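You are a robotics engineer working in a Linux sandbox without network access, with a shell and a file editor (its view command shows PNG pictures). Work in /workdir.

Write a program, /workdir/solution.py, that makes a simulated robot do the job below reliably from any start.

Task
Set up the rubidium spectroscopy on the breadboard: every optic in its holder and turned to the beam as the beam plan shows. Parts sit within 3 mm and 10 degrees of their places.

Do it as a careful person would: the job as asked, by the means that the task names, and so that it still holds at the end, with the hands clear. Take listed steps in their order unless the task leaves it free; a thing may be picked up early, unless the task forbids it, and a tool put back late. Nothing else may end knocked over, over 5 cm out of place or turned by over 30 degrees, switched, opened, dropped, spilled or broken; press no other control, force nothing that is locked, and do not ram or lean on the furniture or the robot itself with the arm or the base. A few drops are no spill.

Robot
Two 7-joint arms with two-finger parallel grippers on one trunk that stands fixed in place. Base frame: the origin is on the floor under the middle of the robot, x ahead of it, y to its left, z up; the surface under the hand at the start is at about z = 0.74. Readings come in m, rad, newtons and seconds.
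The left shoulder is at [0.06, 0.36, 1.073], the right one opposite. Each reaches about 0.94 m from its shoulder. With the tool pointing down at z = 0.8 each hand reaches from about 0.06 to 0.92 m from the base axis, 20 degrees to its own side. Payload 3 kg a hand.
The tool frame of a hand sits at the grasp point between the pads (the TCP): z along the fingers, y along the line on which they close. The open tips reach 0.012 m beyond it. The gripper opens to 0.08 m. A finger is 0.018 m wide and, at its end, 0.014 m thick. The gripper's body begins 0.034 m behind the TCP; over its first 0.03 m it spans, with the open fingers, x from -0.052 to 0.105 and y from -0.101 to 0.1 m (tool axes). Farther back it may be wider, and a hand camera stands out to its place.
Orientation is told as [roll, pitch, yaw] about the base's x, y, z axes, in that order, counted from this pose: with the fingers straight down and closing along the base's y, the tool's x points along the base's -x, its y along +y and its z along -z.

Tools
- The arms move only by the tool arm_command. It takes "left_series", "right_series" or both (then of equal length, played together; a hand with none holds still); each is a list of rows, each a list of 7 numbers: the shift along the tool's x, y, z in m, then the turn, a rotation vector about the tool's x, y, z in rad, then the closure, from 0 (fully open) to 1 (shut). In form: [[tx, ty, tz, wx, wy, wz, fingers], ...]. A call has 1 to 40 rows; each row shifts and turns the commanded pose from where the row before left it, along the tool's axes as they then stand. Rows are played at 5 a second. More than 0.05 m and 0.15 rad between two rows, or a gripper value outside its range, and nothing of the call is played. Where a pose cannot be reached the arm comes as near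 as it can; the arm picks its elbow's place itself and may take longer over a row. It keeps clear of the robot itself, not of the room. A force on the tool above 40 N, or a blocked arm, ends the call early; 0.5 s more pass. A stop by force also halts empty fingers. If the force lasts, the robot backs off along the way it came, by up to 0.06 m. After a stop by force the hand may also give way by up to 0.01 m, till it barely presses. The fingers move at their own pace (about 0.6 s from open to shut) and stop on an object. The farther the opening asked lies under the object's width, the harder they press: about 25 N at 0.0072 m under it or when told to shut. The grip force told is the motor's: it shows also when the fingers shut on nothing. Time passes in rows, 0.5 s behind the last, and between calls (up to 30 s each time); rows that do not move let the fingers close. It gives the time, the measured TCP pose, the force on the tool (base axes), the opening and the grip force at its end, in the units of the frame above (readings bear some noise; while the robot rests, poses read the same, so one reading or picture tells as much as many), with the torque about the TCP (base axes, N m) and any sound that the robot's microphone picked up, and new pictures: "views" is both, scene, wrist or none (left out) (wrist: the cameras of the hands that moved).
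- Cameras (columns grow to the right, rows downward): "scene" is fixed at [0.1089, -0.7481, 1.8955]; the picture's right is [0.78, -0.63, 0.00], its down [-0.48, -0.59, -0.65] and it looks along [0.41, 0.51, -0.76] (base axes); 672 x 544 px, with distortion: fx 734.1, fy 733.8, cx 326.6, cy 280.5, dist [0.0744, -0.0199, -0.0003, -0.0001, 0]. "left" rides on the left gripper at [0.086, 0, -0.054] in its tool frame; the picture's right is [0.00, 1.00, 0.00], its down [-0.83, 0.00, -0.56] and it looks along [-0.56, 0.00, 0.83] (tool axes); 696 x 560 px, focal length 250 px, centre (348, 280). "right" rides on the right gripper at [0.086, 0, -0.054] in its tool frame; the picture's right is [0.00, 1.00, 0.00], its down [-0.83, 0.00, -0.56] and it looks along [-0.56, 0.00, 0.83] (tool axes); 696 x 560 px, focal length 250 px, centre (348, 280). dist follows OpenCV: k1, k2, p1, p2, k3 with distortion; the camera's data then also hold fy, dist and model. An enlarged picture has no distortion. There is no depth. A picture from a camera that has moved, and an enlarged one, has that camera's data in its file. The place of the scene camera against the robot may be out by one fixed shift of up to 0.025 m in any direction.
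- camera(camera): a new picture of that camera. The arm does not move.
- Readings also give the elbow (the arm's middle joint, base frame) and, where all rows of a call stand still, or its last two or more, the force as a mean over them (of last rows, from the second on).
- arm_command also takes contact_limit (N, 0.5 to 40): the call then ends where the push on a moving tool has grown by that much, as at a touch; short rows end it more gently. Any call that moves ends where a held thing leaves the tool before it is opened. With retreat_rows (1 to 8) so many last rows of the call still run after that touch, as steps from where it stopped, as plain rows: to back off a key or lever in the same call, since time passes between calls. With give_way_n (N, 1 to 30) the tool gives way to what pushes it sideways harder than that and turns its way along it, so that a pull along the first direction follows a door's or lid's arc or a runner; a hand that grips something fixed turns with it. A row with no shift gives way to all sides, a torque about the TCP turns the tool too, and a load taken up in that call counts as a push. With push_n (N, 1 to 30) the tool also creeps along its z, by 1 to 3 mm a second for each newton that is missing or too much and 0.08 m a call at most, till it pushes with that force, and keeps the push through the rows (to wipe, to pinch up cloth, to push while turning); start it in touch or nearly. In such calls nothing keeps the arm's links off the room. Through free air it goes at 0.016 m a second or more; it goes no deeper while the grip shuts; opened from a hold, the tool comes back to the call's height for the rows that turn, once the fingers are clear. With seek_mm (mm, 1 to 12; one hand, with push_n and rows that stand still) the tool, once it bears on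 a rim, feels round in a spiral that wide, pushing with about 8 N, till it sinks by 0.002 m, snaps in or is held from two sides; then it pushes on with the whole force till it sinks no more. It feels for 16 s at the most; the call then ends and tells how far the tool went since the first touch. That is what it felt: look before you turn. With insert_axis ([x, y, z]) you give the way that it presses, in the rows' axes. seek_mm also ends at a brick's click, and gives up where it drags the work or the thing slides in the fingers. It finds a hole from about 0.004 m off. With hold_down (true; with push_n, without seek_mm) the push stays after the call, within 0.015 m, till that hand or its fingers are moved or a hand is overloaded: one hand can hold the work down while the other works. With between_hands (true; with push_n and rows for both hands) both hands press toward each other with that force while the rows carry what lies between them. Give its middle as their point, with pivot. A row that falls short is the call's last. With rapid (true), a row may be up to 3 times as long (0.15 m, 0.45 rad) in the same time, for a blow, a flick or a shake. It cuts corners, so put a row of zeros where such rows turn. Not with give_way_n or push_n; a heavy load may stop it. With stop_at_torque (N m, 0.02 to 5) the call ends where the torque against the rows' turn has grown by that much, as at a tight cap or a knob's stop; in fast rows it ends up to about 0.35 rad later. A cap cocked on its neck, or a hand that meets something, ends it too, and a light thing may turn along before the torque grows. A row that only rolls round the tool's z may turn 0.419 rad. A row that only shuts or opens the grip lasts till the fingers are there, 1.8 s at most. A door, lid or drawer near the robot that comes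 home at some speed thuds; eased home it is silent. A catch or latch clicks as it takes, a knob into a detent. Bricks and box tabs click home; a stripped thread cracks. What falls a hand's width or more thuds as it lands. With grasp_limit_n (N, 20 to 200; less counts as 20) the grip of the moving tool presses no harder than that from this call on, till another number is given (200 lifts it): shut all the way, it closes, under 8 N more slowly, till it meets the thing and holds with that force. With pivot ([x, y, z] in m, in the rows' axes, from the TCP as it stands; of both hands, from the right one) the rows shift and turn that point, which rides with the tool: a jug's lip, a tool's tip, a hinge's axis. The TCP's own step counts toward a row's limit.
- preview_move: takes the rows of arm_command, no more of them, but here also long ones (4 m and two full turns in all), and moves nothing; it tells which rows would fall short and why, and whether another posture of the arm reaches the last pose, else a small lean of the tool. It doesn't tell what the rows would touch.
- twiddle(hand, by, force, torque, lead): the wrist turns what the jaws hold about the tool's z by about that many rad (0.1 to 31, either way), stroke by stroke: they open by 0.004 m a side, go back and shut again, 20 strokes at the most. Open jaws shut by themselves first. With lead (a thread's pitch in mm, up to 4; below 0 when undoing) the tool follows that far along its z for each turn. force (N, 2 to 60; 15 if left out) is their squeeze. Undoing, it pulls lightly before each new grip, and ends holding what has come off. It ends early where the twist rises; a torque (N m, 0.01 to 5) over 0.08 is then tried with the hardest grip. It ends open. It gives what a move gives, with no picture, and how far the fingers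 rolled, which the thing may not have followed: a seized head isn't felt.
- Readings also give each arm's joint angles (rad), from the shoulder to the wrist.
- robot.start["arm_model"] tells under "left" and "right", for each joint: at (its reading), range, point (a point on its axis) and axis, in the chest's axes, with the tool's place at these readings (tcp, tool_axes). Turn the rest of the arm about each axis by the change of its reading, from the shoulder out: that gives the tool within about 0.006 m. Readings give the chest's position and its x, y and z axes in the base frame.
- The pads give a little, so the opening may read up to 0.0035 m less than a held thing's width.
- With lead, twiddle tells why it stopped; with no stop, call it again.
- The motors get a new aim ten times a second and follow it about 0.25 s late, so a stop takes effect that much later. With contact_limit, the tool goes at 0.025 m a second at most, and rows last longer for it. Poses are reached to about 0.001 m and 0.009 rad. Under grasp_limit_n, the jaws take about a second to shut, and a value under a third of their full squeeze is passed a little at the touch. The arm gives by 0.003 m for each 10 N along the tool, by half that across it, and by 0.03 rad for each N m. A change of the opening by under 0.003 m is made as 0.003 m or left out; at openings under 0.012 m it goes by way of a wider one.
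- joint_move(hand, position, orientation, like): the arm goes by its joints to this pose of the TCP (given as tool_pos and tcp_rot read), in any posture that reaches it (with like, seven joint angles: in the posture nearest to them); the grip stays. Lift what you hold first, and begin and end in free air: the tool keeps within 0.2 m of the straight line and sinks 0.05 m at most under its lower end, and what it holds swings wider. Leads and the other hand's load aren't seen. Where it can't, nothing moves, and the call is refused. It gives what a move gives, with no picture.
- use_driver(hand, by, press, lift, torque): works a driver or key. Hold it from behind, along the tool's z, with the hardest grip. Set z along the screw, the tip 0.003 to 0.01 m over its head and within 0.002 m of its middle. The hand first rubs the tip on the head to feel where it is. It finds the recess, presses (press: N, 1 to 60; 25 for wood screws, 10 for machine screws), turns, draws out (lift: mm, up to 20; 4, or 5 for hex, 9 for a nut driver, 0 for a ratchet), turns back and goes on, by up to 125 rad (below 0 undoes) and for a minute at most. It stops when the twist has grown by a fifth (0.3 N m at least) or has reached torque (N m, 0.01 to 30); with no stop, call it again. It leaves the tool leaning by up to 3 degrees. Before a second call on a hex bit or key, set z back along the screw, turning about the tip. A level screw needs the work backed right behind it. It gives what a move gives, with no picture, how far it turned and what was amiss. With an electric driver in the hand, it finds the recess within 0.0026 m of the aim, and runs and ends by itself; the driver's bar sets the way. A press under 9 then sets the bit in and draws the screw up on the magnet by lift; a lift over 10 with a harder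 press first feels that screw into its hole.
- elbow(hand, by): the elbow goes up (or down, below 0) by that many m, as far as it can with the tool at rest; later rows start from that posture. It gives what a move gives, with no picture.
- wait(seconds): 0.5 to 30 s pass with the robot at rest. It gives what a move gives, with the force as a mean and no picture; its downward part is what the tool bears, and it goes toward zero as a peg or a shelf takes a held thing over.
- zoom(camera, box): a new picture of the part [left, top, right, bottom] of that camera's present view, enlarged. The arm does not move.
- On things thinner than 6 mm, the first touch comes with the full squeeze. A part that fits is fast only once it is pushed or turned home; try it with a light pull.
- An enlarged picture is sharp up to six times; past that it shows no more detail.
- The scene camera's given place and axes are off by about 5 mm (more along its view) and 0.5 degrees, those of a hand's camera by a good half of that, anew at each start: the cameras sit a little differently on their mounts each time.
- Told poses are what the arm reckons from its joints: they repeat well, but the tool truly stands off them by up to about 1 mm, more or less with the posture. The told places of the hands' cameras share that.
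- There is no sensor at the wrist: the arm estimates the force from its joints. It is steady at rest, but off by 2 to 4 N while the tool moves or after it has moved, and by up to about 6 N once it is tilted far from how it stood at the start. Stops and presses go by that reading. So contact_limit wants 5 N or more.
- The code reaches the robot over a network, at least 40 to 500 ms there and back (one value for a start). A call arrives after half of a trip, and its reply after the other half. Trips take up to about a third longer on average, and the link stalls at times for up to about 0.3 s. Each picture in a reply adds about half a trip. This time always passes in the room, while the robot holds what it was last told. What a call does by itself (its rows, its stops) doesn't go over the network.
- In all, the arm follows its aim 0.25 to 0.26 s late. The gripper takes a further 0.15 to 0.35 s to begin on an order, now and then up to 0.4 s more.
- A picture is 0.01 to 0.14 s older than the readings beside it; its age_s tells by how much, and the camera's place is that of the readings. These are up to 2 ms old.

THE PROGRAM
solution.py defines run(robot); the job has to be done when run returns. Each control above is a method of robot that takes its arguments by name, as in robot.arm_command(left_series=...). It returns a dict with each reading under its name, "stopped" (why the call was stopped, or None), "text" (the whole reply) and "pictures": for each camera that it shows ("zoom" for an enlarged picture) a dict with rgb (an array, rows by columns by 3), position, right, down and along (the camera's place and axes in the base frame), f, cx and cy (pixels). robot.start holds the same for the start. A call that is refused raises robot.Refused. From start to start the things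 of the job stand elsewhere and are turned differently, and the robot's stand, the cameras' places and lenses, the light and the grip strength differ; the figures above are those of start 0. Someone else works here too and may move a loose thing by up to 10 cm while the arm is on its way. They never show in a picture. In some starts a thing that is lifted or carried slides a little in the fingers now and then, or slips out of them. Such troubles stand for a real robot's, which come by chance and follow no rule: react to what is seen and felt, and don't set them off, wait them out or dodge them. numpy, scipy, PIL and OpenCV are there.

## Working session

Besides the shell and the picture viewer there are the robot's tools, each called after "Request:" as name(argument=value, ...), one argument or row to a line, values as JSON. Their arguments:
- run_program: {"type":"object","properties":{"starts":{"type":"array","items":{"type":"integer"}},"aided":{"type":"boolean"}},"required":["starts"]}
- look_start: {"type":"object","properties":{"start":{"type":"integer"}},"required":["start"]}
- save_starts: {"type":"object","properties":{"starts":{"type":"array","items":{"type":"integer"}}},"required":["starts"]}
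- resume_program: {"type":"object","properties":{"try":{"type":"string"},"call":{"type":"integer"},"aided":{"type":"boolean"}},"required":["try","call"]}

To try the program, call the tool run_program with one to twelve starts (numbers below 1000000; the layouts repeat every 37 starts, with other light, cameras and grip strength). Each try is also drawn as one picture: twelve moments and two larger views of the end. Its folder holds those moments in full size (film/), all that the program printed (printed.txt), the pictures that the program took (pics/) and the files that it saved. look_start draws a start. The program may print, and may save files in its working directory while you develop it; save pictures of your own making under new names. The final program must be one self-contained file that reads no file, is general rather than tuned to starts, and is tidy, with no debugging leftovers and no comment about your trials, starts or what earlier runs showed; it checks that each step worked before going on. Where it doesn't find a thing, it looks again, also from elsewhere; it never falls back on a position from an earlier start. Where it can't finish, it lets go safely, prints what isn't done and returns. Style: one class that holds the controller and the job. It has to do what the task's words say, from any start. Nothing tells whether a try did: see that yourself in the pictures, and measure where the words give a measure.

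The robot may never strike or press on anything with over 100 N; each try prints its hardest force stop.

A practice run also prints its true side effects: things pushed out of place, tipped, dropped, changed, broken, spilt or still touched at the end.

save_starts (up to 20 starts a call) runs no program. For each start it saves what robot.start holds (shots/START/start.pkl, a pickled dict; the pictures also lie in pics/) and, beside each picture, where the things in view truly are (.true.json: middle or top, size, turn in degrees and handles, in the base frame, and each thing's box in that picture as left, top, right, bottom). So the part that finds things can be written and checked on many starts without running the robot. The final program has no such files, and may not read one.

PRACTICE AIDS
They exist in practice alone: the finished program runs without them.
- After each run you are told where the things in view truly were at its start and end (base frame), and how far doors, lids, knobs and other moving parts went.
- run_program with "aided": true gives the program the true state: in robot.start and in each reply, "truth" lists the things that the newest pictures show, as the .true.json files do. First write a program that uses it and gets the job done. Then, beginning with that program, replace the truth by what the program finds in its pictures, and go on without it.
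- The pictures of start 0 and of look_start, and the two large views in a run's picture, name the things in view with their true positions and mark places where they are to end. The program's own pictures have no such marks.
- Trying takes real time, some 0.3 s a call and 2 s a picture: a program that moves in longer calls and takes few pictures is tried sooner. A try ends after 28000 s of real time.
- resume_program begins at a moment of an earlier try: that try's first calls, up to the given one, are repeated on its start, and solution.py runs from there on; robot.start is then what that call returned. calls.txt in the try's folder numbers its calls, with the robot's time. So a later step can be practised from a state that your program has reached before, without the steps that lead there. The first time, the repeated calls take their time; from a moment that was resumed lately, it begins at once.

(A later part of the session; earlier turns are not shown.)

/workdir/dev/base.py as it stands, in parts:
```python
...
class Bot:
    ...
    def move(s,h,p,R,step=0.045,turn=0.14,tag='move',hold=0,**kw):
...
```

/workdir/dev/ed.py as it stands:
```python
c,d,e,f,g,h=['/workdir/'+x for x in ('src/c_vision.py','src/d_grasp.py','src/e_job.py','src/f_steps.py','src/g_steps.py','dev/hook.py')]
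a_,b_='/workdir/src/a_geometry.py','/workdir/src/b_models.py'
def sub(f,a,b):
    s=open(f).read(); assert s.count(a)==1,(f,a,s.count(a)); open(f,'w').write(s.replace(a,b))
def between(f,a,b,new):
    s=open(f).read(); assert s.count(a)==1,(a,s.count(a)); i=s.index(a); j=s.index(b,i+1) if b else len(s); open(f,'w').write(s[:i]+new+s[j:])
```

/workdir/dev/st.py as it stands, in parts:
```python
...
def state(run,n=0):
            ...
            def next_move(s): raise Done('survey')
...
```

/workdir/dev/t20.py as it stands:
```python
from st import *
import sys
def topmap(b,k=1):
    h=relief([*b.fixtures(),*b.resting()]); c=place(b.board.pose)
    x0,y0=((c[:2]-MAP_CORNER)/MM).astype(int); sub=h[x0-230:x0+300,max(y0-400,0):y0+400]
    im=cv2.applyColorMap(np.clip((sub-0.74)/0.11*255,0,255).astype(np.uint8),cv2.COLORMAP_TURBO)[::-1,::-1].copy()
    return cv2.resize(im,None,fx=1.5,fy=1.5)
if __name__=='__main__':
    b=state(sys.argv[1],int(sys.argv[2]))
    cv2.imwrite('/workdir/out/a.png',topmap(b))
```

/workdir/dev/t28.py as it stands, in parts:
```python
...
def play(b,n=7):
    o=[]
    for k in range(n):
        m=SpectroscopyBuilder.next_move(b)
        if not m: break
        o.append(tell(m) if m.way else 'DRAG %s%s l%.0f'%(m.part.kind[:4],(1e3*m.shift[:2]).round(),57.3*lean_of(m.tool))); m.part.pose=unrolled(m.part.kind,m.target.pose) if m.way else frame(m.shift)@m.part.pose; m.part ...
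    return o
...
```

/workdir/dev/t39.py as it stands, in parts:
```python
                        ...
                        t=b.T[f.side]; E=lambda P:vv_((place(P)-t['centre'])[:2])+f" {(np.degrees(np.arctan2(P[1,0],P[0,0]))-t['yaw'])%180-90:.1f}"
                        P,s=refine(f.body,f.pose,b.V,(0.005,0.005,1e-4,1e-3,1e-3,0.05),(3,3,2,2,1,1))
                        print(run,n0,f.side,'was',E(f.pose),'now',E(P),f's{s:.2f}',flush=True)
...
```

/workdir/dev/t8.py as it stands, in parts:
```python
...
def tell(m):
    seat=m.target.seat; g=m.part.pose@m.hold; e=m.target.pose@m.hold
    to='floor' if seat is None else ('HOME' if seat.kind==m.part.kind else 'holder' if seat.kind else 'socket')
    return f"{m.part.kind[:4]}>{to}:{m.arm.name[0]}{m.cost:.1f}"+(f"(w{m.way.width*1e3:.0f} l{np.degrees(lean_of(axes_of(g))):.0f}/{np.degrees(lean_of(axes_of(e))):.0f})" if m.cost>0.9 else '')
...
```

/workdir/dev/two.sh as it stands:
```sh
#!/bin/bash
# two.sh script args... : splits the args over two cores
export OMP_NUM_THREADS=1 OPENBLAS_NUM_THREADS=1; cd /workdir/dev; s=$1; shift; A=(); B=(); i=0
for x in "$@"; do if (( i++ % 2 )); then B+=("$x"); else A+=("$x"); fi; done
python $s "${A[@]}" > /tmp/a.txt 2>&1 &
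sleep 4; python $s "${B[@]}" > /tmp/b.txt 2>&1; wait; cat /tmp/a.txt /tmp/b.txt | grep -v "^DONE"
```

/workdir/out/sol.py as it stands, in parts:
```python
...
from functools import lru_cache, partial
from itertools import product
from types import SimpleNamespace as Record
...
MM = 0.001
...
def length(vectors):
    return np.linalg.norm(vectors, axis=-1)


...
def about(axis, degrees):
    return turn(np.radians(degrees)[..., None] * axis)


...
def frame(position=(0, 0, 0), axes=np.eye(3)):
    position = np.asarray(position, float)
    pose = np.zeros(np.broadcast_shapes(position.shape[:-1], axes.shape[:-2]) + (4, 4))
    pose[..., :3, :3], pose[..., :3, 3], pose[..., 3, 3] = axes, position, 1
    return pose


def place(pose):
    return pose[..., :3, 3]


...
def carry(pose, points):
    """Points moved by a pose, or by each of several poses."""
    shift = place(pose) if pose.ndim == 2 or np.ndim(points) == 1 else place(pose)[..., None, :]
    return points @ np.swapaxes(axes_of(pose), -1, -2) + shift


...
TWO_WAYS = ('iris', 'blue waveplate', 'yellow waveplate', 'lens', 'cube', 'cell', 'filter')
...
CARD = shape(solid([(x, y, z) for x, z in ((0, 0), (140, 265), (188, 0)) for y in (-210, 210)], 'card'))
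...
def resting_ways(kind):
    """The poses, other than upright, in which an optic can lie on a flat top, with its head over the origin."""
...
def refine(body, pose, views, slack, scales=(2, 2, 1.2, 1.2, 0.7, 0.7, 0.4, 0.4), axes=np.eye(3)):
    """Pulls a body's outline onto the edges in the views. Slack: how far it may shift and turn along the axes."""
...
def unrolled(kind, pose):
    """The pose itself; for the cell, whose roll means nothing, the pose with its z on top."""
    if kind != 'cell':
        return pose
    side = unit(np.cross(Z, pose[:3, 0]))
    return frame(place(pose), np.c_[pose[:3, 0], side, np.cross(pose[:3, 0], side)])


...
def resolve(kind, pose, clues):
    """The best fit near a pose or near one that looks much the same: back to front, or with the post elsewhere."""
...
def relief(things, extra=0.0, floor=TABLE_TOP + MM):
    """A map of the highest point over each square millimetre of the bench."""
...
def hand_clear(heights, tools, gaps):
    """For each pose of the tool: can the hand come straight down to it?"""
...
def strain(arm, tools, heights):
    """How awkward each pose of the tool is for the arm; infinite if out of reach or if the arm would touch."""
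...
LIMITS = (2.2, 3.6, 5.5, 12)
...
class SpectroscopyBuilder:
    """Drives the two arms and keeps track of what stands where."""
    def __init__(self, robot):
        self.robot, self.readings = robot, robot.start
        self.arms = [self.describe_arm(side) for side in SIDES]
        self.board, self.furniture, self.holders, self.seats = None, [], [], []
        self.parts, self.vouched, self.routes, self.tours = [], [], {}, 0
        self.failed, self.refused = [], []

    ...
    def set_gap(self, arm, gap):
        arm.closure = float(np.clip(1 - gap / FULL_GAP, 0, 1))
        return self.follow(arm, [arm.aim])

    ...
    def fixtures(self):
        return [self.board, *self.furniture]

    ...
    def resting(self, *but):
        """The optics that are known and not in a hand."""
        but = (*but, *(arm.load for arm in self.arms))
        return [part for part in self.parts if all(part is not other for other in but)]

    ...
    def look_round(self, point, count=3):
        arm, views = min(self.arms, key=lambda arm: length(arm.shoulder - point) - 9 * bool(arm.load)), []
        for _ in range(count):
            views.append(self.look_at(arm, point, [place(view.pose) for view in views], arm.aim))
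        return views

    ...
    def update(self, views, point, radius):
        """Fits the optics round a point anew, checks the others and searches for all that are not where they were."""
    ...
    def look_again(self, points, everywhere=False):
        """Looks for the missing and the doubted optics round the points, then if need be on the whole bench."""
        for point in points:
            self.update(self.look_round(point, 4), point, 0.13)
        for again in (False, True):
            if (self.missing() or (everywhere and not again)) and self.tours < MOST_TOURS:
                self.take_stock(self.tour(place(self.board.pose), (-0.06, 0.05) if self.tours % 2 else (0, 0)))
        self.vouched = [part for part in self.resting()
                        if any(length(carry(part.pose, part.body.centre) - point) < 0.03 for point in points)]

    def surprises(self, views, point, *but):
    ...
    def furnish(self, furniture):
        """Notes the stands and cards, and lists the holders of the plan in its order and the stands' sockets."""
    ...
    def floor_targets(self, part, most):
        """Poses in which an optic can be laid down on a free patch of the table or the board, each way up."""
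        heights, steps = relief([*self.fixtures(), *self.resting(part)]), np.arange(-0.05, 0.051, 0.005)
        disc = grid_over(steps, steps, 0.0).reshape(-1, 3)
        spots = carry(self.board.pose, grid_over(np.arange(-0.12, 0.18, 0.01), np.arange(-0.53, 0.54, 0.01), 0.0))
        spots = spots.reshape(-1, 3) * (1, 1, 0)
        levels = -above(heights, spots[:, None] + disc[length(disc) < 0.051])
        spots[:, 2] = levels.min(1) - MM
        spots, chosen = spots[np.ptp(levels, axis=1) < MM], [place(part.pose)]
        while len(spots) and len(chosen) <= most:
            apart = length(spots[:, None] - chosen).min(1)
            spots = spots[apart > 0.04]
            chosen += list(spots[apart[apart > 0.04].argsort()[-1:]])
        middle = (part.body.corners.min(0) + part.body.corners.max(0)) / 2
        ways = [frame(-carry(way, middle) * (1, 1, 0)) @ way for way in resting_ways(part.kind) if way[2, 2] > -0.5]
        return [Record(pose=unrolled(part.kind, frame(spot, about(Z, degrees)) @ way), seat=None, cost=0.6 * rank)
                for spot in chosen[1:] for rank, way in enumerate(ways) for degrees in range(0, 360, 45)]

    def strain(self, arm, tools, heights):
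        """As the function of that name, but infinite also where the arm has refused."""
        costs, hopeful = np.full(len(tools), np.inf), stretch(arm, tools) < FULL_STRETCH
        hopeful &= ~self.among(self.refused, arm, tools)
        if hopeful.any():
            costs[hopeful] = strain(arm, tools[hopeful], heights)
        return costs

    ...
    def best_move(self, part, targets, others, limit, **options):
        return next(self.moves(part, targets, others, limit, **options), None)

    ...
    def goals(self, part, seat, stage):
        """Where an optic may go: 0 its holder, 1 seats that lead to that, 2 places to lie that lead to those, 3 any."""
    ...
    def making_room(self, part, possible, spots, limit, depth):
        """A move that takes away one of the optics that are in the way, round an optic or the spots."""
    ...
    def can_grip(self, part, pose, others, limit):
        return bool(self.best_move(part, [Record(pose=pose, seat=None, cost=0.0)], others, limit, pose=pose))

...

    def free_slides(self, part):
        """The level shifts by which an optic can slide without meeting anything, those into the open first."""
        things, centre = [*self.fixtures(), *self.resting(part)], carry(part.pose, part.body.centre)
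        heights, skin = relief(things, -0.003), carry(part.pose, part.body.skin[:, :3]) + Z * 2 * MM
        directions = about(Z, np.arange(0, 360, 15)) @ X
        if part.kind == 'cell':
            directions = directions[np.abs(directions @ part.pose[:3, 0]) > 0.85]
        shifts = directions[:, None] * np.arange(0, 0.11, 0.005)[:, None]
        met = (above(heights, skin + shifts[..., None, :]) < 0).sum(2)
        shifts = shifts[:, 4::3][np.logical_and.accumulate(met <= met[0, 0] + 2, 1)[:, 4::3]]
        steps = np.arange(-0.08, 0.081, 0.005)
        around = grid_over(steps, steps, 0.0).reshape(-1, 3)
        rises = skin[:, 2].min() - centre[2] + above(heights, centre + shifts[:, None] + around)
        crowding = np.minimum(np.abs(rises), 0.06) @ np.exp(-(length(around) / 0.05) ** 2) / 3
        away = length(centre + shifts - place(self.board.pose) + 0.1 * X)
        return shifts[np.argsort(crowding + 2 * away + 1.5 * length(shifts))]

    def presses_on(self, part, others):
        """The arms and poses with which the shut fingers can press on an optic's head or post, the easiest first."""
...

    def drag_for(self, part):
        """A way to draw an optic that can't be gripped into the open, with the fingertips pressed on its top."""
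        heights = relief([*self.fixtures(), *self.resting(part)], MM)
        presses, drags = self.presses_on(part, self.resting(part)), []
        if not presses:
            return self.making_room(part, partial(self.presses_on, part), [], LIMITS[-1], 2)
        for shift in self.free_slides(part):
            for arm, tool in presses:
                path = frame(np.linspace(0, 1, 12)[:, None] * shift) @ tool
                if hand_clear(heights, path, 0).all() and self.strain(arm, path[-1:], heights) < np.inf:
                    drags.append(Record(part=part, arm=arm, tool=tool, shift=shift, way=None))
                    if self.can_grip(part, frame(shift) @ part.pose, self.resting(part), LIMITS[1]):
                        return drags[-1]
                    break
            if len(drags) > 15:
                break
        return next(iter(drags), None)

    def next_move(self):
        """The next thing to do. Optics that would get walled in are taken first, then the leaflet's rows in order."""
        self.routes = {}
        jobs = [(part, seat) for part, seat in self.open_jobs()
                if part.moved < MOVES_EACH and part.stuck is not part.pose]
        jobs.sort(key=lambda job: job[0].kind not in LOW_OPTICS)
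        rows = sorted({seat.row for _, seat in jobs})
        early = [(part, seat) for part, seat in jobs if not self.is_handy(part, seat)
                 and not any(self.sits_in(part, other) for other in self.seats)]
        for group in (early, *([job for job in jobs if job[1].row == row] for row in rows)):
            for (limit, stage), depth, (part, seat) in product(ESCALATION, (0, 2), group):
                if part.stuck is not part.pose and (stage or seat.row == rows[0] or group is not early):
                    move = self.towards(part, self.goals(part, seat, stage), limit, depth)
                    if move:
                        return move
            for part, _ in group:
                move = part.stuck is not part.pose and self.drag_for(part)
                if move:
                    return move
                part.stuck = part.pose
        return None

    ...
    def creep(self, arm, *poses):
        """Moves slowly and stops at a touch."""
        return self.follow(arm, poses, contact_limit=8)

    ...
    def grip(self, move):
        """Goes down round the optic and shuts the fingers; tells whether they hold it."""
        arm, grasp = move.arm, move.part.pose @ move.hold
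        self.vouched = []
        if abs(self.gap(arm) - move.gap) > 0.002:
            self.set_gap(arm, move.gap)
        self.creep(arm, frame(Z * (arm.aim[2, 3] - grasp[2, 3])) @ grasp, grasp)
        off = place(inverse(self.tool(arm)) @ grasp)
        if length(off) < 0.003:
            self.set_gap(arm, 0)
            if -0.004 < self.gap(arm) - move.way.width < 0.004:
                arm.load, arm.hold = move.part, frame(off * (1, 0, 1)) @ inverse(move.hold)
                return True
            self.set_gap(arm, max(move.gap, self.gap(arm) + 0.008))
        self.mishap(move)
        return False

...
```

```bash
cd /workdir/dev && cat > /tmp/p.py <<'E'
from ed import *
sub(e,"""        for point in points:
            self.update(self.look_round(point, 4), point, 0.13)
""","""        for point in points:
            views = self.look_round(point, 4)
            for stand in self.furniture:
                if stand.body is not CARD and length((place(stand.pose) - point)[:2]) < 0.2:
                    stand.pose = refine(stand.body, stand.pose, views, (0.005, 0.005, 1e-4, 1e-3, 1e-3, 0.05))[0]
            self.furnish(self.furniture)
            self.update(views, point, 0.13)
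""")
E
PYTHONPATH=.:$PYTHONPATH python /tmp/p.py; sed -i 's/,(3,3,2,2,1,1))$/)/' t39.py; python t39.py 021_start41 020_start19| cut -c1-80 | head -24
cat > /tmp/p.py <<'E'
from st import *
from t8 import tell
for n in (99,122):
    b=state('021_start46',n); p=[p for p in b.parts if p.kind=='iris'][0]; seat=[s for s in b.holders if s.kind=='iris'][0]
    print(n,vv_(place(p.pose)),[ (q.kind,vv_(place(q.pose))) for q in b.parts if q.kind=='collimator'])
    m=SpectroscopyBuilder.next_move(b); print(tell(m))
    for st in range(4):
        G=b.goals(p,seat,st)
        for others in (b.resting(p),[q for q in b.resting(p) if q.kind!='collimator'],[]):
            m=b.best_move(p,G,others,12); print(' stage',st,len(G),len(others),m and tell(m),m and vv_(place(m.target.pose)))
E
PYTHONPATH=.:$PYTHONPATH python /tmp/p.py; python t20.py 021_start46 122
```

```text
021_start41 76 1 was (4.1 1.4) -0.8 now (0.4 0.4) 0.4 s0.53
021_start41 189 1 was (4.1 1.4) -0.8 now (0.4 0.1) 0.4 s0.52
021_start41 209 1 was (4.1 1.4) -0.8 now (0.5 0.2) 0.4 s0.50
021_start41 270 1 was (4.1 1.4) -0.8 now (0.4 0.8) 0.4 s0.48
021_start41 381 1 was (4.1 1.4) -0.8 now (0.4 0.6) 0.5 s0.51
021_start41 405 1 was (4.1 1.4) -0.8 now (0.6 1.5) 0.5 s0.55
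021_start41 437 1 was (4.1 1.4) -0.8 now (0.2 0.3) 0.4 s0.53
021_start41 471 1 was (4.1 1.4) -0.8 now (0.2 0.2) 0.4 s0.49
021_start41 665 -1 was (1.2 0.3) -0.1 now (0.7 0.1) 0.0 s0.55
021_start41 728 -1 was (1.2 0.3) -0.1 now (1.1 0.5) -0.1 s0.54
021_start41 760 -1 was (1.2 0.3) -0.1 now (1.2 0.2) 0.1 s0.51
021_start41 850 -1 was (1.4 0.5) 0.1 now (1.0 0.5) -0.1 s0.55
021_start41 863 -1 was (1.4 0.5) 0.1 now (1.0 0.5) -0.2 s0.51
021_start41 931 1 was (0.1 0.4) 0.4 now (0.6 0.6) 0.4 s0.50
021_start41 985 1 was (0.1 0.2) 0.4 now (0.3 0.0) 0.4 s0.52
021_start41 1085 1 was (0.1 0.2) 0.4 now (0.4 0.4) 0.4 s0.52
020_start19 261 1 was (-0.4 -0.9) 0.1 now (-0.5 -2.0) -0.1 s0.51
020_start19 315 -1 was (2.8 -0.8) -0.5 now (0.6 0.2) -0.4 s0.52
020_start19 397 1 was (-0.4 -0.9) 0.1 now (-0.4 0.1) -0.1 s0.49
99 (605.0 15.6 761.3) [('collimator', '(680.7 -38.0 759.0)')]
coll>socket:r0.0
 stage 0 2 13 None None
 stage 0 2 12 None None
 stage 0 2 0 None None
 stage 1 276 13 None None
 stage 1 276 12 None None
 stage 1 276 0 None None
 stage 2 89 13 None None
 stage 2 89 12 None None
 stage 2 89 0 None None
 stage 3 128 13 None None
 stage 3 128 12 None None
 stage 3 128 0 None None
122 (605.0 15.6 761.3) [('collimator', '(515.0 -419.2 751.0)')]
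coll>HOME:r0.0
 stage 0 2 13 None None
 stage 0 2 12 None None
 stage 0 2 0 None None
 stage 1 276 13 None None
 stage 1 276 12 None None
 stage 1 276 0 None None
 stage 2 89 13 None None
 stage 2 89 12 None None
 stage 2 89 0 None None
 stage 3 128 13 None None
 stage 3 128 12 None None
 stage 3 128 0 None None
```

View /workdir/out/a.png

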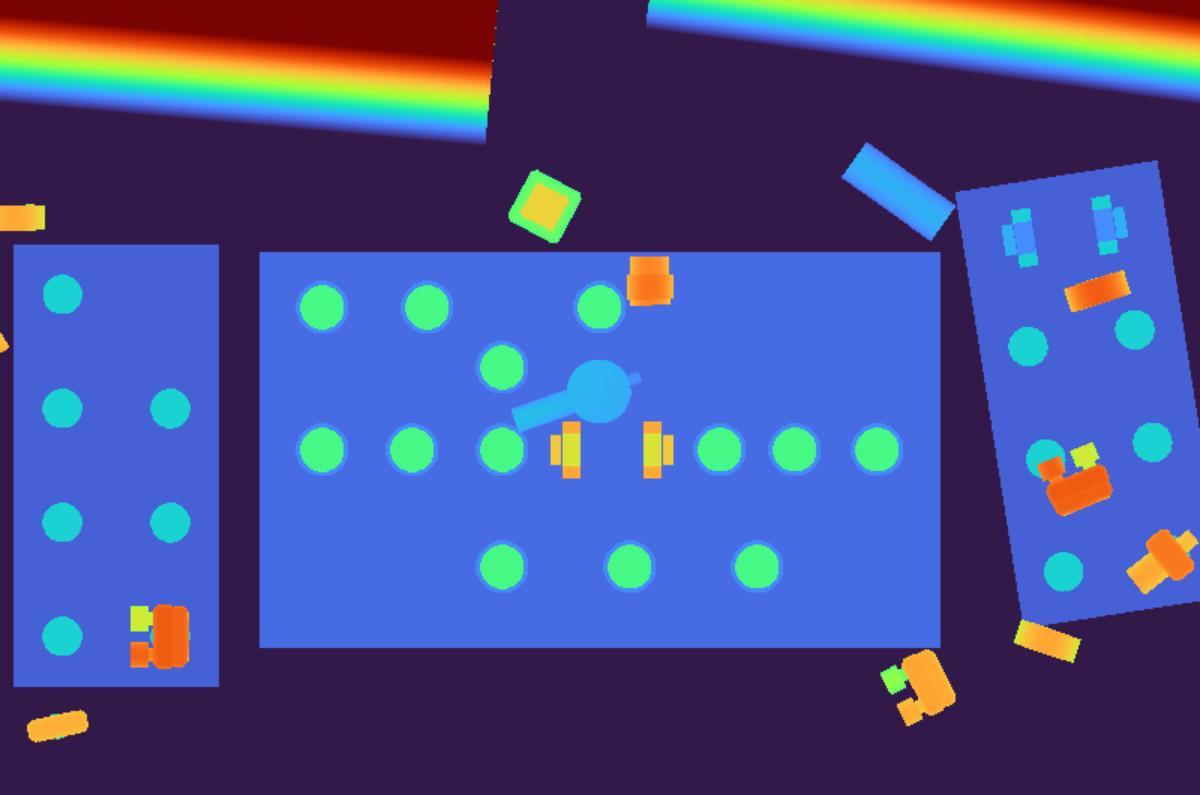

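```bash
cd /workdir/dev && cat > /tmp/p.py <<'E'
from ed import *
sub(f,"""    def free_slides(self, part):""","""    def free_slides(self, part, others):""")
sub(f,"""[*self.fixtures(), *self.resting(part)], carry(part.pose, part.body.centre)
        heights, skin = relief(things, -0.003)""","""[*self.fixtures(), *others], carry(part.pose, part.body.centre)
        heights, skin = relief(things, -0.003)""")
between(f,"    def drag_for(self, part):","    def next_move(self):",'''    def drags(self, part, others):
        """Yields the ways to draw an optic along with the fingertips pressed on its top, those into the open first."""
        heights, presses = relief([*self.fixtures(), *others], MM), self.presses_on(part, others)
        for shift in self.free_slides(part, others) if presses else ():
            for arm, tool in presses:
                path = frame(np.linspace(0, 1, 12)[:, None] * shift) @ tool
                if hand_clear(heights, path, 0).all() and self.strain(arm, path[-1:], heights) < np.inf:
                    yield Record(part=part, arm=arm, tool=tool, shift=shift, way=None)
                    break

    def drag_for(self, part):
        """A drag for an optic that can't be gripped, if possible to where it can be, or a move that makes room."""
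        first = None
        for drag in islice(self.drags(part, self.resting(part)), 16):
            if self.can_grip(part, frame(drag.shift) @ part.pose, self.resting(part), LIMITS[1]):
                return drag
            first = first or drag
        return first or self.making_room(part, lambda others: any(self.drags(part, others)), [], LIMITS[-1], 2)

''')
sub(a_,"from itertools import product","from itertools import islice, product")
E
PYTHONPATH=.:$PYTHONPATH python /tmp/p.py; time ./two.sh t28.py 021_start46:99 021_start46:688 021_start37:399 021_start37:649
```

```text
021_start46:99 ok 20 coll>socket:r0.0 dump>socket:r0.0 DRAG iris[ 13. -48.] l15 iris>floor:l3.2(w38 l4/0) blue>socket:l0.0 mirr>socket:l0.1 iris>HOME:l2.1(w38 l45/52) coll>HOME:r0.0 mirr>HOME:l0.1 dump>HOME:r0.0 cube>HOME:r2.1(w20 l15/15) cell>HOME:r0.0 mirr>HOME:l0.1 blue>HOME:l0.0 yell>HOME:r0.0 filt>HOME:r0.2 mirr>HOME:r0.2 mirr>HOME:l0.1 lens>HOME:r0.1 phot>HOME:l0.1 t168
021_start37:399 STUCK ['yellow waveplate'] 13 DRAG yell[10. 17.] l0 DRAG yell[-5. 19.] l0 DRAG yell[ 0. 20.] l0 DRAG yell[ 0. 20.] l15 DRAG yell[25. 92.] l15 DRAG yell[10. 17.] l15 DRAG yell[10. 17.] l30 filt>HOME:r0.1 mirr>HOME:r0.1 cell>HOME:r0.0 mirr>HOME:l0.1 lens>HOME:r1.1(w38 l21/21) phot>HOME:r0.2 t147
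021_start46:688 ok 14 iris>socket:l0.0 cube>socket:r2.0(w34 l0/0) blue>socket:r0.0 cell>floor:l0.0 coll>socket:r0.0 mirr>socket:l0.1 dump>floor:r3.9(w28 l9/8) dump>HOME:r1.8(w28 l38/45) coll>HOME:r0.0 iris>HOME:l0.0 mirr>HOME:l0.1 cube>HOME:r1.7(w34 l0/0) cell>HOME:l0.0 blue>HOME:r0.0 t228
021_start37:649 STUCK ['lens'] 8 DRAG lens[-65.   0.] l15 DRAG lens[20.  0.] l0 DRAG lens[-20.   0.] l0 DRAG lens[20.  0.] l0 DRAG lens[-20.   0.] l0 DRAG lens[20.  0.] l0 DRAG lens[-20.   0.] l0 phot>HOME:r0.2 t260
real	8m14.640s
user	12m42.718s
sys	0m1.669s
```

```bash
cd /workdir && grep -n "def drags\|def drag_for\|def resolve\|islice\|stand.pose = refine" src/*.py
cd dev && python t20.py 021_start37 649 && cp ../out/a.png ../out/b.png && python t20.py 021_start37 399
```

```text
src/a_geometry.py:8:from itertools import islice, product
src/c_vision.py:430:def resolve(kind, pose, clues):
src/e_job.py:367:                    stand.pose = refine(stand.body, stand.pose, views, (0.005, 0.005, 1e-4, 1e-3, 1e-3, 0.05))[0]
src/f_steps.py:207:    def drags(self, part, others):
src/f_steps.py:217:    def drag_for(self, part):
src/f_steps.py:220:        for drag in islice(self.drags(part, self.resting(part)), 16):
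```

View /workdir/out/a.png

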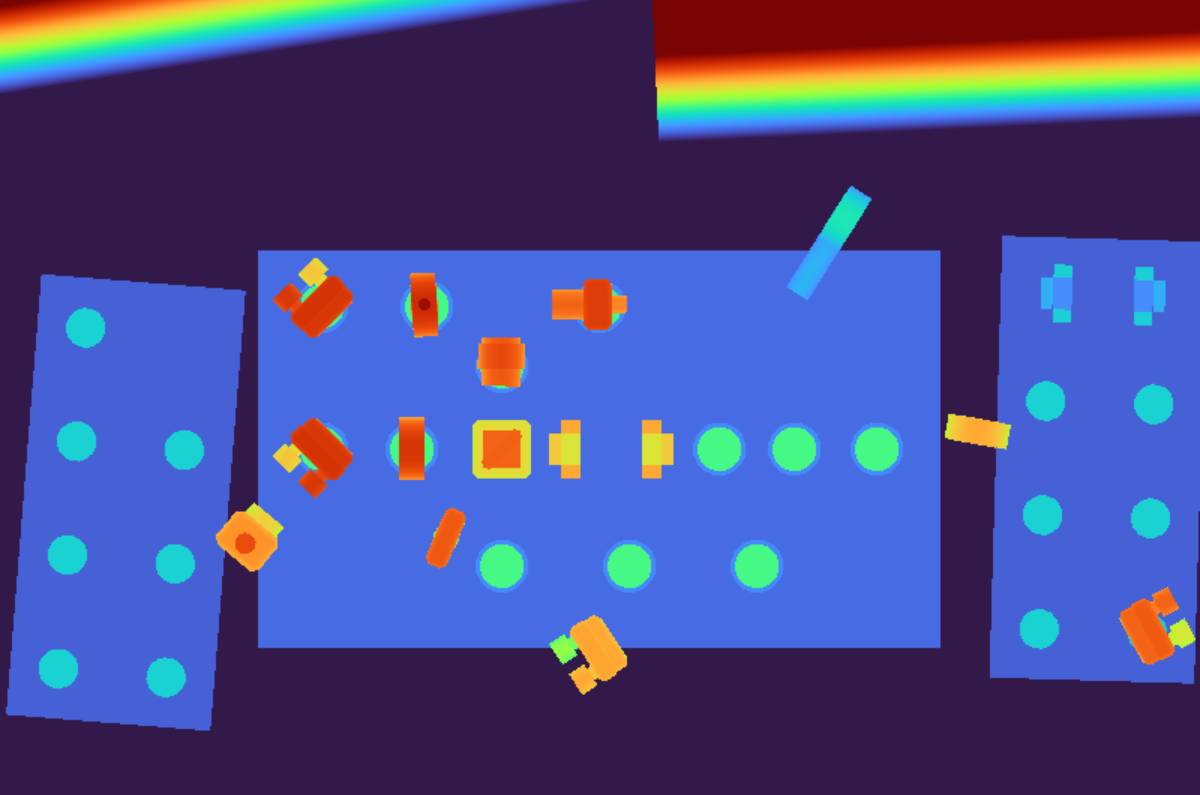

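View /workdir/out/b.png

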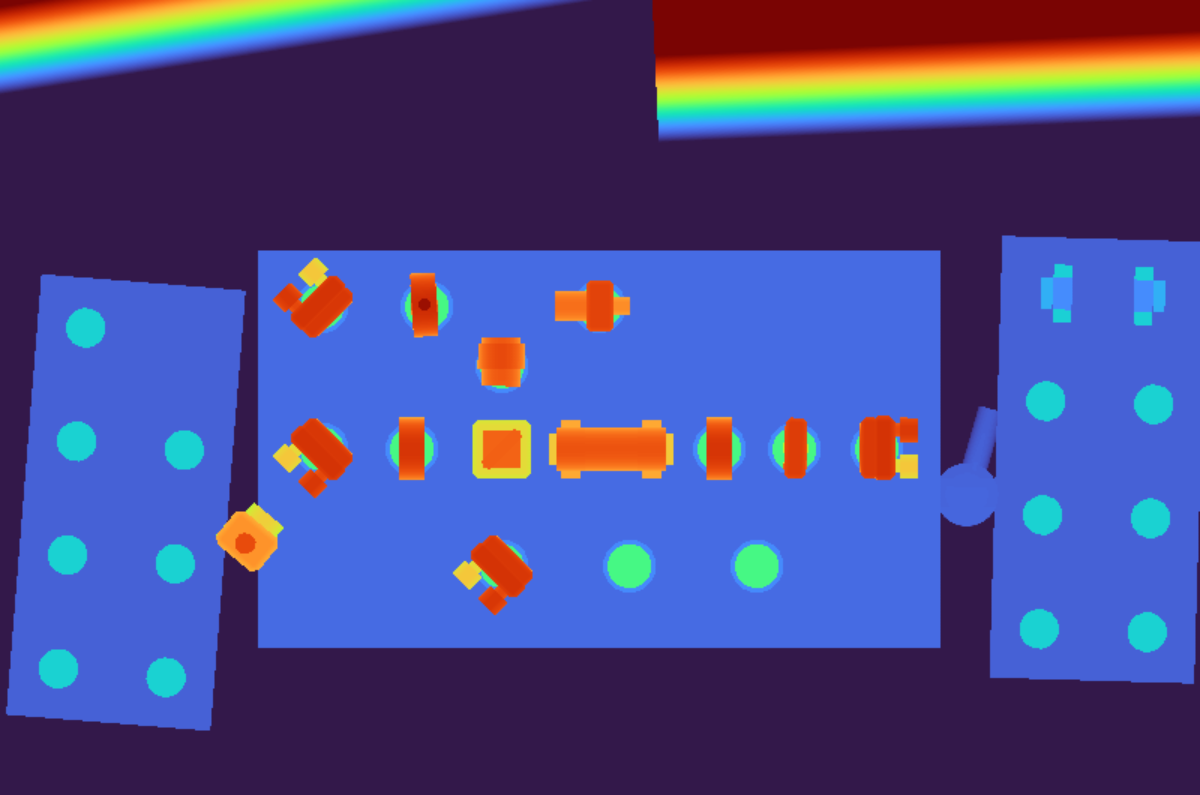

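```bash
cd /workdir/dev && python t25.py 021_start37 399 "yellow waveplate"; python t25.py 021_start37 649 lens; cat > /tmp/p.py <<'E'
from st import *
np.set_printoptions(precision=2,suppress=True)
for k in ('lens','iris','filter','mirror','dump','collimator','photodiode','cube'):
    print(k,[w[2,:3].round(2).tolist() for w in resting_ways(k)])
E
PYTHONPATH=.:$PYTHONPATH python /tmp/p.py; cat t37.py
```

```text
part (740.1 -173.6 759.0) -37.18597729000029 board (634.6 -40.7 753.0)
fixtures 208 108
   c1.2 w12 z(0.4 -0.3 -0.9) x(0.7 -0.5 0.5) lean29 yaw148 l st0.776/0.778 r0 sp0.00(j2) w1 | r st0.621/0.623 r1 sp0.74(j2) w1
   c1.3 w12 z(0.2 -0.1 -1.0) x(-0.8 0.5 -0.2) lean14 yaw-32 l st0.807/0.811 r0 sp0.50(j2) w1 | r st0.642/0.645 r1 sp0.73(j2) w1
   c1.3 w12 z(0.2 -0.1 -1.0) x(0.8 -0.5 0.2) lean14 yaw148 l st0.807/0.811 r0 sp0.50(j2) w1 | r st0.642/0.645 r1 sp0.72(j2) w1
   c1.5 w12 z(0.4 -0.3 -0.9) x(-0.7 0.5 -0.5) lean29 yaw-32 l st0.778/0.778 r0 sp0.50(j2) w1 | r st0.622/0.623 r1 sp0.55(j7) w1
   c2.6 w12 z(-0.0 0.0 -1.0) x(-0.8 0.5 0.0) lean1 yaw-32 l st0.851/0.857 r0 sp0.12(j2) w1 | r st0.672/0.678 r1 sp0.67(j2) w1
   c3.0 w13 z(-0.0 0.0 -1.0) x(-0.8 0.5 0.0) lean1 yaw-32 l st0.806/0.808 r0 sp0.50(j2) w1 | r st0.641/0.642 r1 sp0.78(j2) w1
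   c3.0 w13 z(-0.0 0.0 -1.0) x(0.8 -0.5 -0.0) lean1 yaw148 l st0.806/0.808 r0 sp0.50(j2) w1 | r st0.641/0.642 r1 sp0.77(j2) w1
   c3.7 w13 z(-0.2 0.1 -1.0) x(-0.8 0.5 0.3) lean16 yaw-32 l st0.856/0.862 r0 sp0.11(j2) w1 | r st0.676/0.680 r1 sp0.66(j2) w1
   c3.7 w13 z(-0.2 0.1 -1.0) x(0.8 -0.5 -0.3) lean16 yaw148 l st0.856/0.862 r0 sp0.11(j2) w1 | r st0.676/0.680 r1 sp0.66(j2) w1
   c3.7 w13 z(0.2 -0.1 -1.0) x(-0.8 0.5 -0.2) lean14 yaw-32 l st0.765/0.762 r0 sp0.46(j2) w1 | r st0.613/0.612 r1 sp0.83(j2) w1
   c3.7 w13 z(0.2 -0.1 -1.0) x(0.8 -0.5 0.2) lean14 yaw148 l st0.765/0.762 r0 sp0.45(j2) w1 | r st0.613/0.612 r1 sp0.82(j2) w1
   c4.1 w13 z(0.4 -0.3 -0.9) x(0.7 -0.5 0.5) lean29 yaw148 l st0.729/0.730 r0 sp0.25(j2) w1 | r st0.590/0.591 r1 sp0.84(j2) w1
   c4.1 w13 z(-0.4 0.3 -0.9) x(-0.7 0.5 0.5) lean31 yaw-32 l st0.917/0.920 r0 sp0.00(j2) w1 | r st0.720/0.723 r1 sp0.30(j2) w1
   c4.3 w13 z(-0.4 -0.1 -0.9) x(-0.8 0.6 0.3) lean22 yaw-34 l st0.866/0.859 r0 sp0.04(j2) w1 | r st0.726/0.720 r0 sp0.30(j2) w1
part (659.0 -301.2 744.4) 74.0329233113835 board (634.6 -40.7 753.0)
fixtures 284 252
   cinf w13 z(-0.0 0.0 -1.0) x(-1.0 0.3 0.0) lean1 yaw-16 l st0.799/0.799 r0 sp0.50(j2) w1 | r st0.513/0.513 r1 sp1.01(j4) w1
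   cinf w13 z(-0.0 0.0 -1.0) x(1.0 -0.3 -0.0) lean1 yaw164 l st0.799/0.799 r0 sp0.50(j2) w1 | r st0.513/0.513 r1 sp1.01(j4) w1
   cinf w38 z(-0.0 0.0 -1.0) x(-0.2 1.0 0.0) lean1 yaw-76 l st0.769/0.769 r0 sp0.00(j2) w1 | r st0.481/0.481 r1 sp0.53(j7) w1
   cinf w38 z(-0.0 0.0 -1.0) x(-0.5 0.9 0.0) lean1 yaw-61 l st0.769/0.769 r0 sp0.00(j2) w1 | r st0.481/0.481 r1 sp0.79(j7) w1
   cinf w38 z(-0.0 0.0 -1.0) x(-0.7 -0.7 0.0) lean1 yaw44 l st0.769/0.769 r0 sp0.00(j2) w1 | r st0.481/0.481 r1 sp0.88(j4) w1
   cinf w38 z(-0.0 0.0 -1.0) x(-0.7 0.7 0.0) lean1 yaw-46 l st0.769/0.769 r0 sp0.00(j2) w1 | r st0.481/0.481 r1 sp0.88(j4) w1
   cinf w38 z(-0.0 0.0 -1.0) x(-0.9 -0.5 0.0) lean1 yaw29 l st0.769/0.769 r0 sp0.00(j2) w1 | r st0.481/0.481 r1 sp0.88(j4) w1
   cinf w38 z(-0.0 0.0 -1.0) x(-0.9 0.5 0.0) lean1 yaw-31 l st0.769/0.769 r0 sp0.00(j2) w1 | r st0.481/0.481 r1 sp0.88(j4) w1
   cinf w38 z(-0.0 0.0 -1.0) x(-1.0 -0.2 0.0) lean1 yaw14 l st0.769/0.769 r0 sp0.00(j2) w1 | r st0.481/0.481 r1 sp0.88(j4) w1
   cinf w38 z(-0.0 0.0 -1.0) x(-1.0 0.0 0.0) lean1 yaw-1 l st0.769/0.769 r0 sp0.00(j2) w1 | r st0.481/0.481 r1 sp0.88(j4) w1
   cinf w38 z(-0.0 0.0 -1.0) x(-1.0 0.3 0.0) lean1 yaw-16 l st0.769/0.769 r0 sp0.00(j2) w1 | r st0.481/0.481 r1 sp0.88(j4) w1
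   cinf w38 z(-0.0 0.0 -1.0) x(0.2 -1.0 -0.0) lean1 yaw104 l st0.769/0.769 r0 sp0.00(j2) w1 | r st0.481/0.481 r1 sp0.89(j4) w1
   cinf w38 z(-0.0 0.0 -1.0) x(0.5 -0.9 -0.0) lean1 yaw119 l st0.769/0.769 r0 sp0.00(j2) w1 | r st0.481/0.481 r1 sp0.89(j4) w1
   cinf w38 z(-0.0 0.0 -1.0) x(0.7 -0.7 -0.0) lean1 yaw134 l st0.769/0.769 r0 sp0.00(j2) w1 | r st0.481/0.481 r1 sp0.89(j4) w1
lens [[0.0, -1.0, 0.0], [-0.98, 0.0, 0.22], [0.2, 0.0, -0.98]]
iris [[0.0, -1.0, 0.0], [0.97, 0.0, 0.23], [-0.0, -0.0, -1.0]]
filter [[0.0, 1.0, -0.03], [-1.0, 0.0, 0.0], [-0.0, -0.0, -1.0]]
mirror [[0.0, 1.0, 0.0], [0.99, 0.12, -0.0], [-0.99, 0.12, -0.0], [0.32, -0.89, 0.32], [0.77, -0.56, 0.32], [-0.45, -0.77, -0.45]]
dump [[-0.99, 0.0, 0.13], [0.99, 0.0, 0.13], [0.0, -0.98, 0.21], [0.0, 0.99, 0.12], [0.0, 0.22, -0.98], [0.0, -0.53, -0.85]]
collimator [[1.0, 0.0, 0.0], [-1.0, 0.0, 0.0], [0.74, -0.68, 0.0], [-0.74, -0.68, 0.0], [0.0, -0.98, 0.21], [0.11, 0.91, 0.4]]
photodiode [[0.0, -1.0, 0.0], [1.0, 0.0, 0.0], [-1.0, 0.0, 0.0], [0.0, 1.0, 0.0], [0.71, -0.71, 0.0], [-0.71, -0.71, 0.0]]
cube [[0.96, 0.0, -0.27], [0.0, 0.96, -0.27], [-0.66, 0.66, -0.36], [0.66, 0.66, -0.36], [0.65, 0.65, 0.38], [-0.65, 0.65, 0.38]]
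# stress: one part fallen near a card (c<seed>) or anywhere (a<seed>) or on the board (b<seed>), earlier optics already in place
from st import *
from t8 import tell
from t28 import play
import glob
RUNS=[d.split('/')[-1] for d in sorted(glob.glob('/workdir/runs/020*')+glob.glob('/workdir/runs/019*')+glob.glob('/workdir/runs/018_start1[45]'))]
def case(name):
    mode,seed=name[0],int(name[1:]); rng=np.random.default_rng(seed); b=state(RUNS[seed%len(RUNS)],0); b.say=lambda *a:None
    k=rng.integers(14); kind=PLAN[k][0]; body=SHAPES[kind]; ways=resting_ways(kind)
    new=lambda kind,P:Record(kind=kind,body=SHAPES[kind],pose=P,moved=0,handy=None,stuck=None)
    b.parts=[] if mode in 'cg' else [new(s.kind,s.pose.copy()) for s in b.holders[:k]]
    plates=[t for t in b.fixtures() if t.body is not CARD]; cards=[t for t in b.furniture if t.body is CARD]
    C0,C1=relief(cards,-0.009,0.0),relief(cards,0.012,0.0); O=relief(b.parts,-0.002,0.0)
    for _ in range(30000):
        xy=carry(b.board.pose,np.array({'b':[rng.uniform(-.12,.12),rng.uniform(-.21,.21),0],'a':[rng.uniform(-.19,.22),rng.uniform(-.5,.5),0],'c':[rng.uniform(.13,.21),rng.uniform(-.45,.45),0],'g':[rng.uniform(.15,.22),rng.uniform(-.55,.55),0]}[mode]))
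        if mode=='g' and not any(q[0]>-0.01 and 0.21<abs(q[1])<0.24 for q in (carry(inverse(t.pose),xy) for t in cards)): continue
        xy[2]=top_under(plates,xy[None],True)[0]
        way=ways[min(rng.geometric(0.5)-1,len(ways)-1)]
        P=unrolled(kind,frame(xy,about(Z,rng.uniform(0,360)))@way)
        pts=carry(P,body.skin[:,:3]); tops=top_under(plates,pts)
        if (pts[:,2]-tops).min()>-0.0005 and above(C0,pts).min()>0 and above(O,pts).min()>0 and np.ptp(top_under(plates,pts,True))<0.001 and (mode!='c' or above(C1,pts).min()<0):
            b.parts.append(new(kind,P)); return b
if __name__=='__main__':
  for a in sys.argv[1:]:
    b=case(a)
    if not b: print(a,'none'); continue
    p=b.parts[-1]; t0=time.time(); at=(place(inverse(b.board.pose)@p.pose@frame(p.body.head))*1e3).round(); o=play(b,16)
    print(a,'STUCK' if b.open_jobs() else 'ok',p.kind,at,'bx%.2f'%b.board.pose[0,3],' '.join(o),f't{time.time()-t0:.0f}',flush=True)
```

```bash
cd /workdir/dev && cat > /tmp/p.py <<'E'
from ed import *
sub(f,"""        ways = [frame(-carry(way, middle) * (1, 1, 0)) @ way for way in resting_ways(part.kind) if way[2, 2] > -0.5]
        return [Record(pose=unrolled(part.kind, frame(spot, about(Z, degrees)) @ way), seat=None, cost=0.6 * rank)
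                for spot in chosen[1:] for rank, way in enumerate(ways) for degrees in range(0, 360, 45)]
""","""        ways = [frame(-carry(way, middle) * (1, 1, 0)) @ way for way in resting_ways(part.kind) if way[2, 2] > -0.5]
        twins = frame(axes=about(Z, [0, 180] if part.kind in TWO_WAYS and part.kind != 'cell' else [0]))
        return [Record(pose=unrolled(part.kind, frame(spot, about(Z, degrees)) @ twin), seat=None, cost=0.6 * rank)
                for spot in chosen[1:] for rank, way in enumerate(ways) for twin in way @ twins
                for degrees in range(0, 360, 45)]
""")
sub(f,"""        steps = np.arange(-0.08, 0.081, 0.005)
        around""","""        for kind, trail in self.trails:
            if kind == part.kind:
                shifts = shifts[length(centre + shifts[:, None] - trail).min(1) > 0.015]
        steps = np.arange(-0.08, 0.081, 0.005)
        around""")
sub(f,'"""The level shifts by which an optic can slide without meeting anything, those into the open first."""','"""The level shifts by which an optic can slide freely to somewhere new, those into the open first."""')
sub(e,"self.failed, self.refused = [], []","self.failed, self.refused, self.trails = [], [], []")
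sub(g,"""            self.set_gap(arm, 0)
            if not self.creep(arm, frame(-Z * 0.008)""","""            self.set_gap(arm, 0)
            self.trails.append((move.part.kind, np.linspace(centre, centre + move.shift, 8)))
            if not self.creep(arm, frame(-Z * 0.008)""")
sub('/workdir/dev/t28.py',"m.part.pose=unrolled","m.way or b.trails.append((m.part.kind,np.linspace(0,1,8)[:,None]*m.shift+carry(m.part.pose,m.part.body.centre))); m.part.pose=unrolled")
E
PYTHONPATH=.:$PYTHONPATH python /tmp/p.py; time ./two.sh t28.py 021_start37:399 021_start37:649
```

```text
021_start37:399 ok 11 yell>floor:r3.4(w12 l14/28) cell>floor:r2.1(w69 l0/0) cell>floor:r0.0 mirr>socket:r0.1 yell>HOME:r2.1(w12 l47/30) cell>HOME:r0.0 filt>HOME:r0.1 mirr>HOME:r0.1 mirr>HOME:l0.1 lens>HOME:r1.1(w38 l21/21) phot>HOME:r0.2 t63
021_start37:649 ok 7 DRAG lens[-65.   0.] l15 DRAG lens[80.  0.] l15 DRAG lens[95.  0.] l15 DRAG lens[65.  0.] l0 lens>floor:r4.0(w38 l1/0) lens>HOME:r2.0(w38 l45/47) phot>HOME:r0.2 t360
real	6m6.364s
user	4m54.698s
sys	0m1.826s
```

```bash
cd /workdir/dev && time ./two.sh drops.py $(ls ../runs | grep "^019\|^02") | sed 's/MOVE //; s/ from.* F2/ F2/' | cut -c1-170
```

```text
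019_start6 45 lens>socket right c1.8 w38 g52 lean31/60 from(448.9 56. F37.0 tool [0. 0. 0.] [('green lens', 520, 0.778, 0)]
019_start6 94 photodiode>socket left c2.2 w32 g47 lean30/60 from(616. F36.6 tool [674. 355. 805.] [('orange pho', 44, 0.756, 90)]
019_start6 210 mirror>HOME left c0.5 w38 g53 lean15/15 from(745.5 -83. F37.1 tool [750.  57. 838.] [('mirror mou', 17, 0.765, 115)]
020_start16 246 yellow waveplate>HOME right c0.0 w38 g52 lean0/0 from(7 F30.7 tool [ 720. -240.  828.] []
020_start16 338 mirror>HOME left c0.1 w38 g53 lean0/0 from(352.4 -139.6 F30.1 tool [450.  76. 833.] [('mirror mou', 42, 0.764, 90)]
020_start16 431 lens>HOME right c0.1 w38 g52 lean15/15 F29.9 tool [ 470. -244.  864.] [('green lens', 6, 0.759, 91), ('post stand', 466, 0.755, 0)]
020_start16 599 filter>HOME right c0.1 w36 g51 lean0/0 F29.9 tool [ 639. -285.  859.] [('purple fil', 57, 0.759, 92)]
020_start16 668 lens>HOME right c0.1 w38 g52 lean0/0 F29.9 tool [ 458. -164.  866.] [('green lens', 136, 0.759, 91)]
020_start18 298 yellow waveplate>HOME right c0.2 w38 g52 lean15/15 from F33.2 tool [779. -72. 850.] [('yellow wav', 58, 0.757, 107)]
020_start18 417 lens>socket right c0.0 w38 g52 lean0/0 from(586.4 -245. F32.7 tool [ 607. -315.  852.] [('green lens', 47, 0.751, 84)]
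021_start37 60 mirror>floor right c3.1 w38 g53 lean15/15 F27.0 tool [ 760. -370.  809.] [('mirror mou', 51, 0.759, 90)]
021_start37 130 iris>HOME left c0.0 w38 g52 lean0/0 F27.1 tool [808. 227. 833.] [('white iris', 28, 0.778, 0)]
021_start37 255 dump>HOME left c0.0 w23 g38 lean0/0 F26.9 tool [ 502. -175.  835.] [('beam dump', 8, 0.774, 0)]
021_start37 388 yellow waveplate>HOME right c0.0 w38 g52 lean0/0 F27.0 tool [ 768. -161.  834.] [('yellow wav', 32, 0.759, 91)]
021_start37 638 lens>HOME right c1.1 w38 g52 lean21/21 F26.7 tool [ 650. -294.  861.] [('green lens', 27, 0.746, 91)]
021_start41 208 mirror>HOME left c0.1 w38 g53 lean0/0 F24.1 tool [0. 0. 0.] []
021_start41 378 mirror>HOME left c0.1 w38 g53 lean0/0 F24.5 tool [696. 436. 857.] [('mirror mou', 140, 0.765, 115)]
021_start41 402 mirror>floor left c4.1 w38 g53 lean39/37 F24.1 tool [663. 601. 797.] [('mirror mou', 40, 0.759, 90)]
021_start41 611 mirror>HOME left c0.2 w38 g53 lean15/15 F23.9 tool [608. -62. 855.] [('mirror mou', 43, 0.778, 90)]
021_start41 858 mirror>HOME right c3.6 w18 g34 lean29/60 F24.0 tool [608. -14. 916.] [('mirror mou', 121, 0.763, 90)]
021_start41 928 mirror>socket left c1.1 w38 g53 lean30/60 F23.5 tool [663. 480. 878.] [('mirror mou', 111, 0.789, 180)]
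021_start41 983 mirror>floor left c4.9 w38 g53 lean31/39 F23.5 tool [806. 359. 895.] [('mirror mou', 57, 0.789, 180)]
021_start41 1082 mirror>HOME left c0.1 w38 g53 lean0/0 F23.8 tool [762. 370. 874.] [('mirror mou', 23, 0.773, 115)]
021_start46 88 iris>HOME left c0.0 w38 g52 lean0/0 from(511.8 409.3 74 F36.2 tool [680.  74. 863.] [('white iris', 114, 0.759, 91)]
021_start46 406 lens>HOME right c0.1 w38 g52 lean0/0 from(457.1 -337.0  F36.1 tool [ 458. -337.  831.] []
021_start46 554 iris>socket right c2.7 w38 g46 lean46/52 from(644.5 -54 F35.8 tool [ 667. -109.  833.] [('white iris', 50, 0.759, 91)]
021_start46 676 dump>HOME right c0.0 w23 g38 lean0/0 from(503.8 -348.1  F36.0 tool [640.  27. 863.] [('beam dump', 27, 0.762, 85), ('post stand', 263, 0.755, 0)]
021_start46 940 mirror>HOME left c0.1 w38 g53 lean0/0 from(536.6 247.4  F36.0 tool [682. 148. 865.] [('mirror mou', 80, 0.751, 70)]
021_start46 1033 cube>HOME right c1.7 w34 g42 lean15/15 from(515.0 -419. F35.6 tool [585.  26. 844.] [('post stand', 394, 0.755, 0)]
019_start13 253 mirror>HOME left c0.1 w38 g53 lean0/0 from(626.2 328.7  F43.8 tool [663. 332. 864.] [('mirror mou', 43, 0.77, 90)]
019_start13 321 mirror>HOME left c0.1 w38 g53 lean0/0 from(562.3 -160.7 F44.0 tool [ 561. -156.  850.] []
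019_start13 390 blue waveplate>HOME left c0.0 w38 g52 lean0/0 from(623. F44.2 tool [698. 342. 888.] [('blue wavep', 22, 0.751, 83)]
019_start8 241 filter>socket right c0.8 w36 g51 lean30/30 from(830.1 - F42.6 tool [0. 0. 0.] [('purple fil', 821, 0.777, 0)]
019_start8 355 cube>HOME left c1.7 w34 g42 lean0/0 from(573.6 360.0 75 F43.1 tool [639. 296. 856.] [('splitter c', 22, 0.771, 109)]
020_start19 42 mirror>HOME left c0.8 w38 g53 lean0/0 from(627.7 -6.6 7 F45.0 tool [734. 103. 882.] [('mirror mou', 36, 0.757, 90)]
020_start21 82 mirror>socket right c0.1 w38 g53 lean0/0 F22.3 tool [ 570. -262.  851.] [('mirror mou', 38, 0.755, 73)]
020_start21 219 iris>HOME left c0.0 w38 g52 lean0/0 F22.0 tool [648. 260. 856.] [('white iris', 29, 0.778, 0)]
020_start21 338 mirror>HOME left c0.1 w38 g53 lean0/0 F22.1 tool [594. 200. 862.] [('mirror mou', 41, 0.789, 0)]
021_start44 63 mirror>socket left c1.0 w38 g53 lean15/15 from(590.4 86 F33.4 tool [587.  78. 860.] []
021_start44 203 dump>HOME left c0.0 w23 g38 lean0/0 from(659.0 -53.0 75 F33.4 tool [657. -54. 844.] [('rubidium v', 190, 0.753, 152), ('beam dump', 27, 0.765, 77), ('post
021_start44 323 cube>HOME left c1.7 w34 g42 lean0/0 from(603.9 352.2 75 F33.5 tool [604. 352. 841.] []
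021_start44 398 mirror>HOME left c0.1 w38 g53 lean0/0 from(491.2 335.7  F32.7 tool [708. 362. 851.] [('mirror mou', 28, 0.768, 90)]
021_start44 583 lens>HOME right c0.0 w38 g52 lean0/0 from(536.5 -323.0  F32.6 tool [ 576. -191.  852.] [('green lens', 36, 0.763, 62)]
021_start44 635 lens>socket right c2.0 w12 g27 lean2/60 from(588.7 -196 F33.3 tool [ 686. -348.  840.] [('green lens', 2, 0.789, 6)]
021_start44 680 lens>HOME right c0.0 w38 g52 lean5/0 from(687.3 -345.1  F32.7 tool [ 685. -346.  858.] [('green lens', 35, 0.757, 91)]
real	0m6.583s
user	0m1.826s
sys	0m1.073s
```

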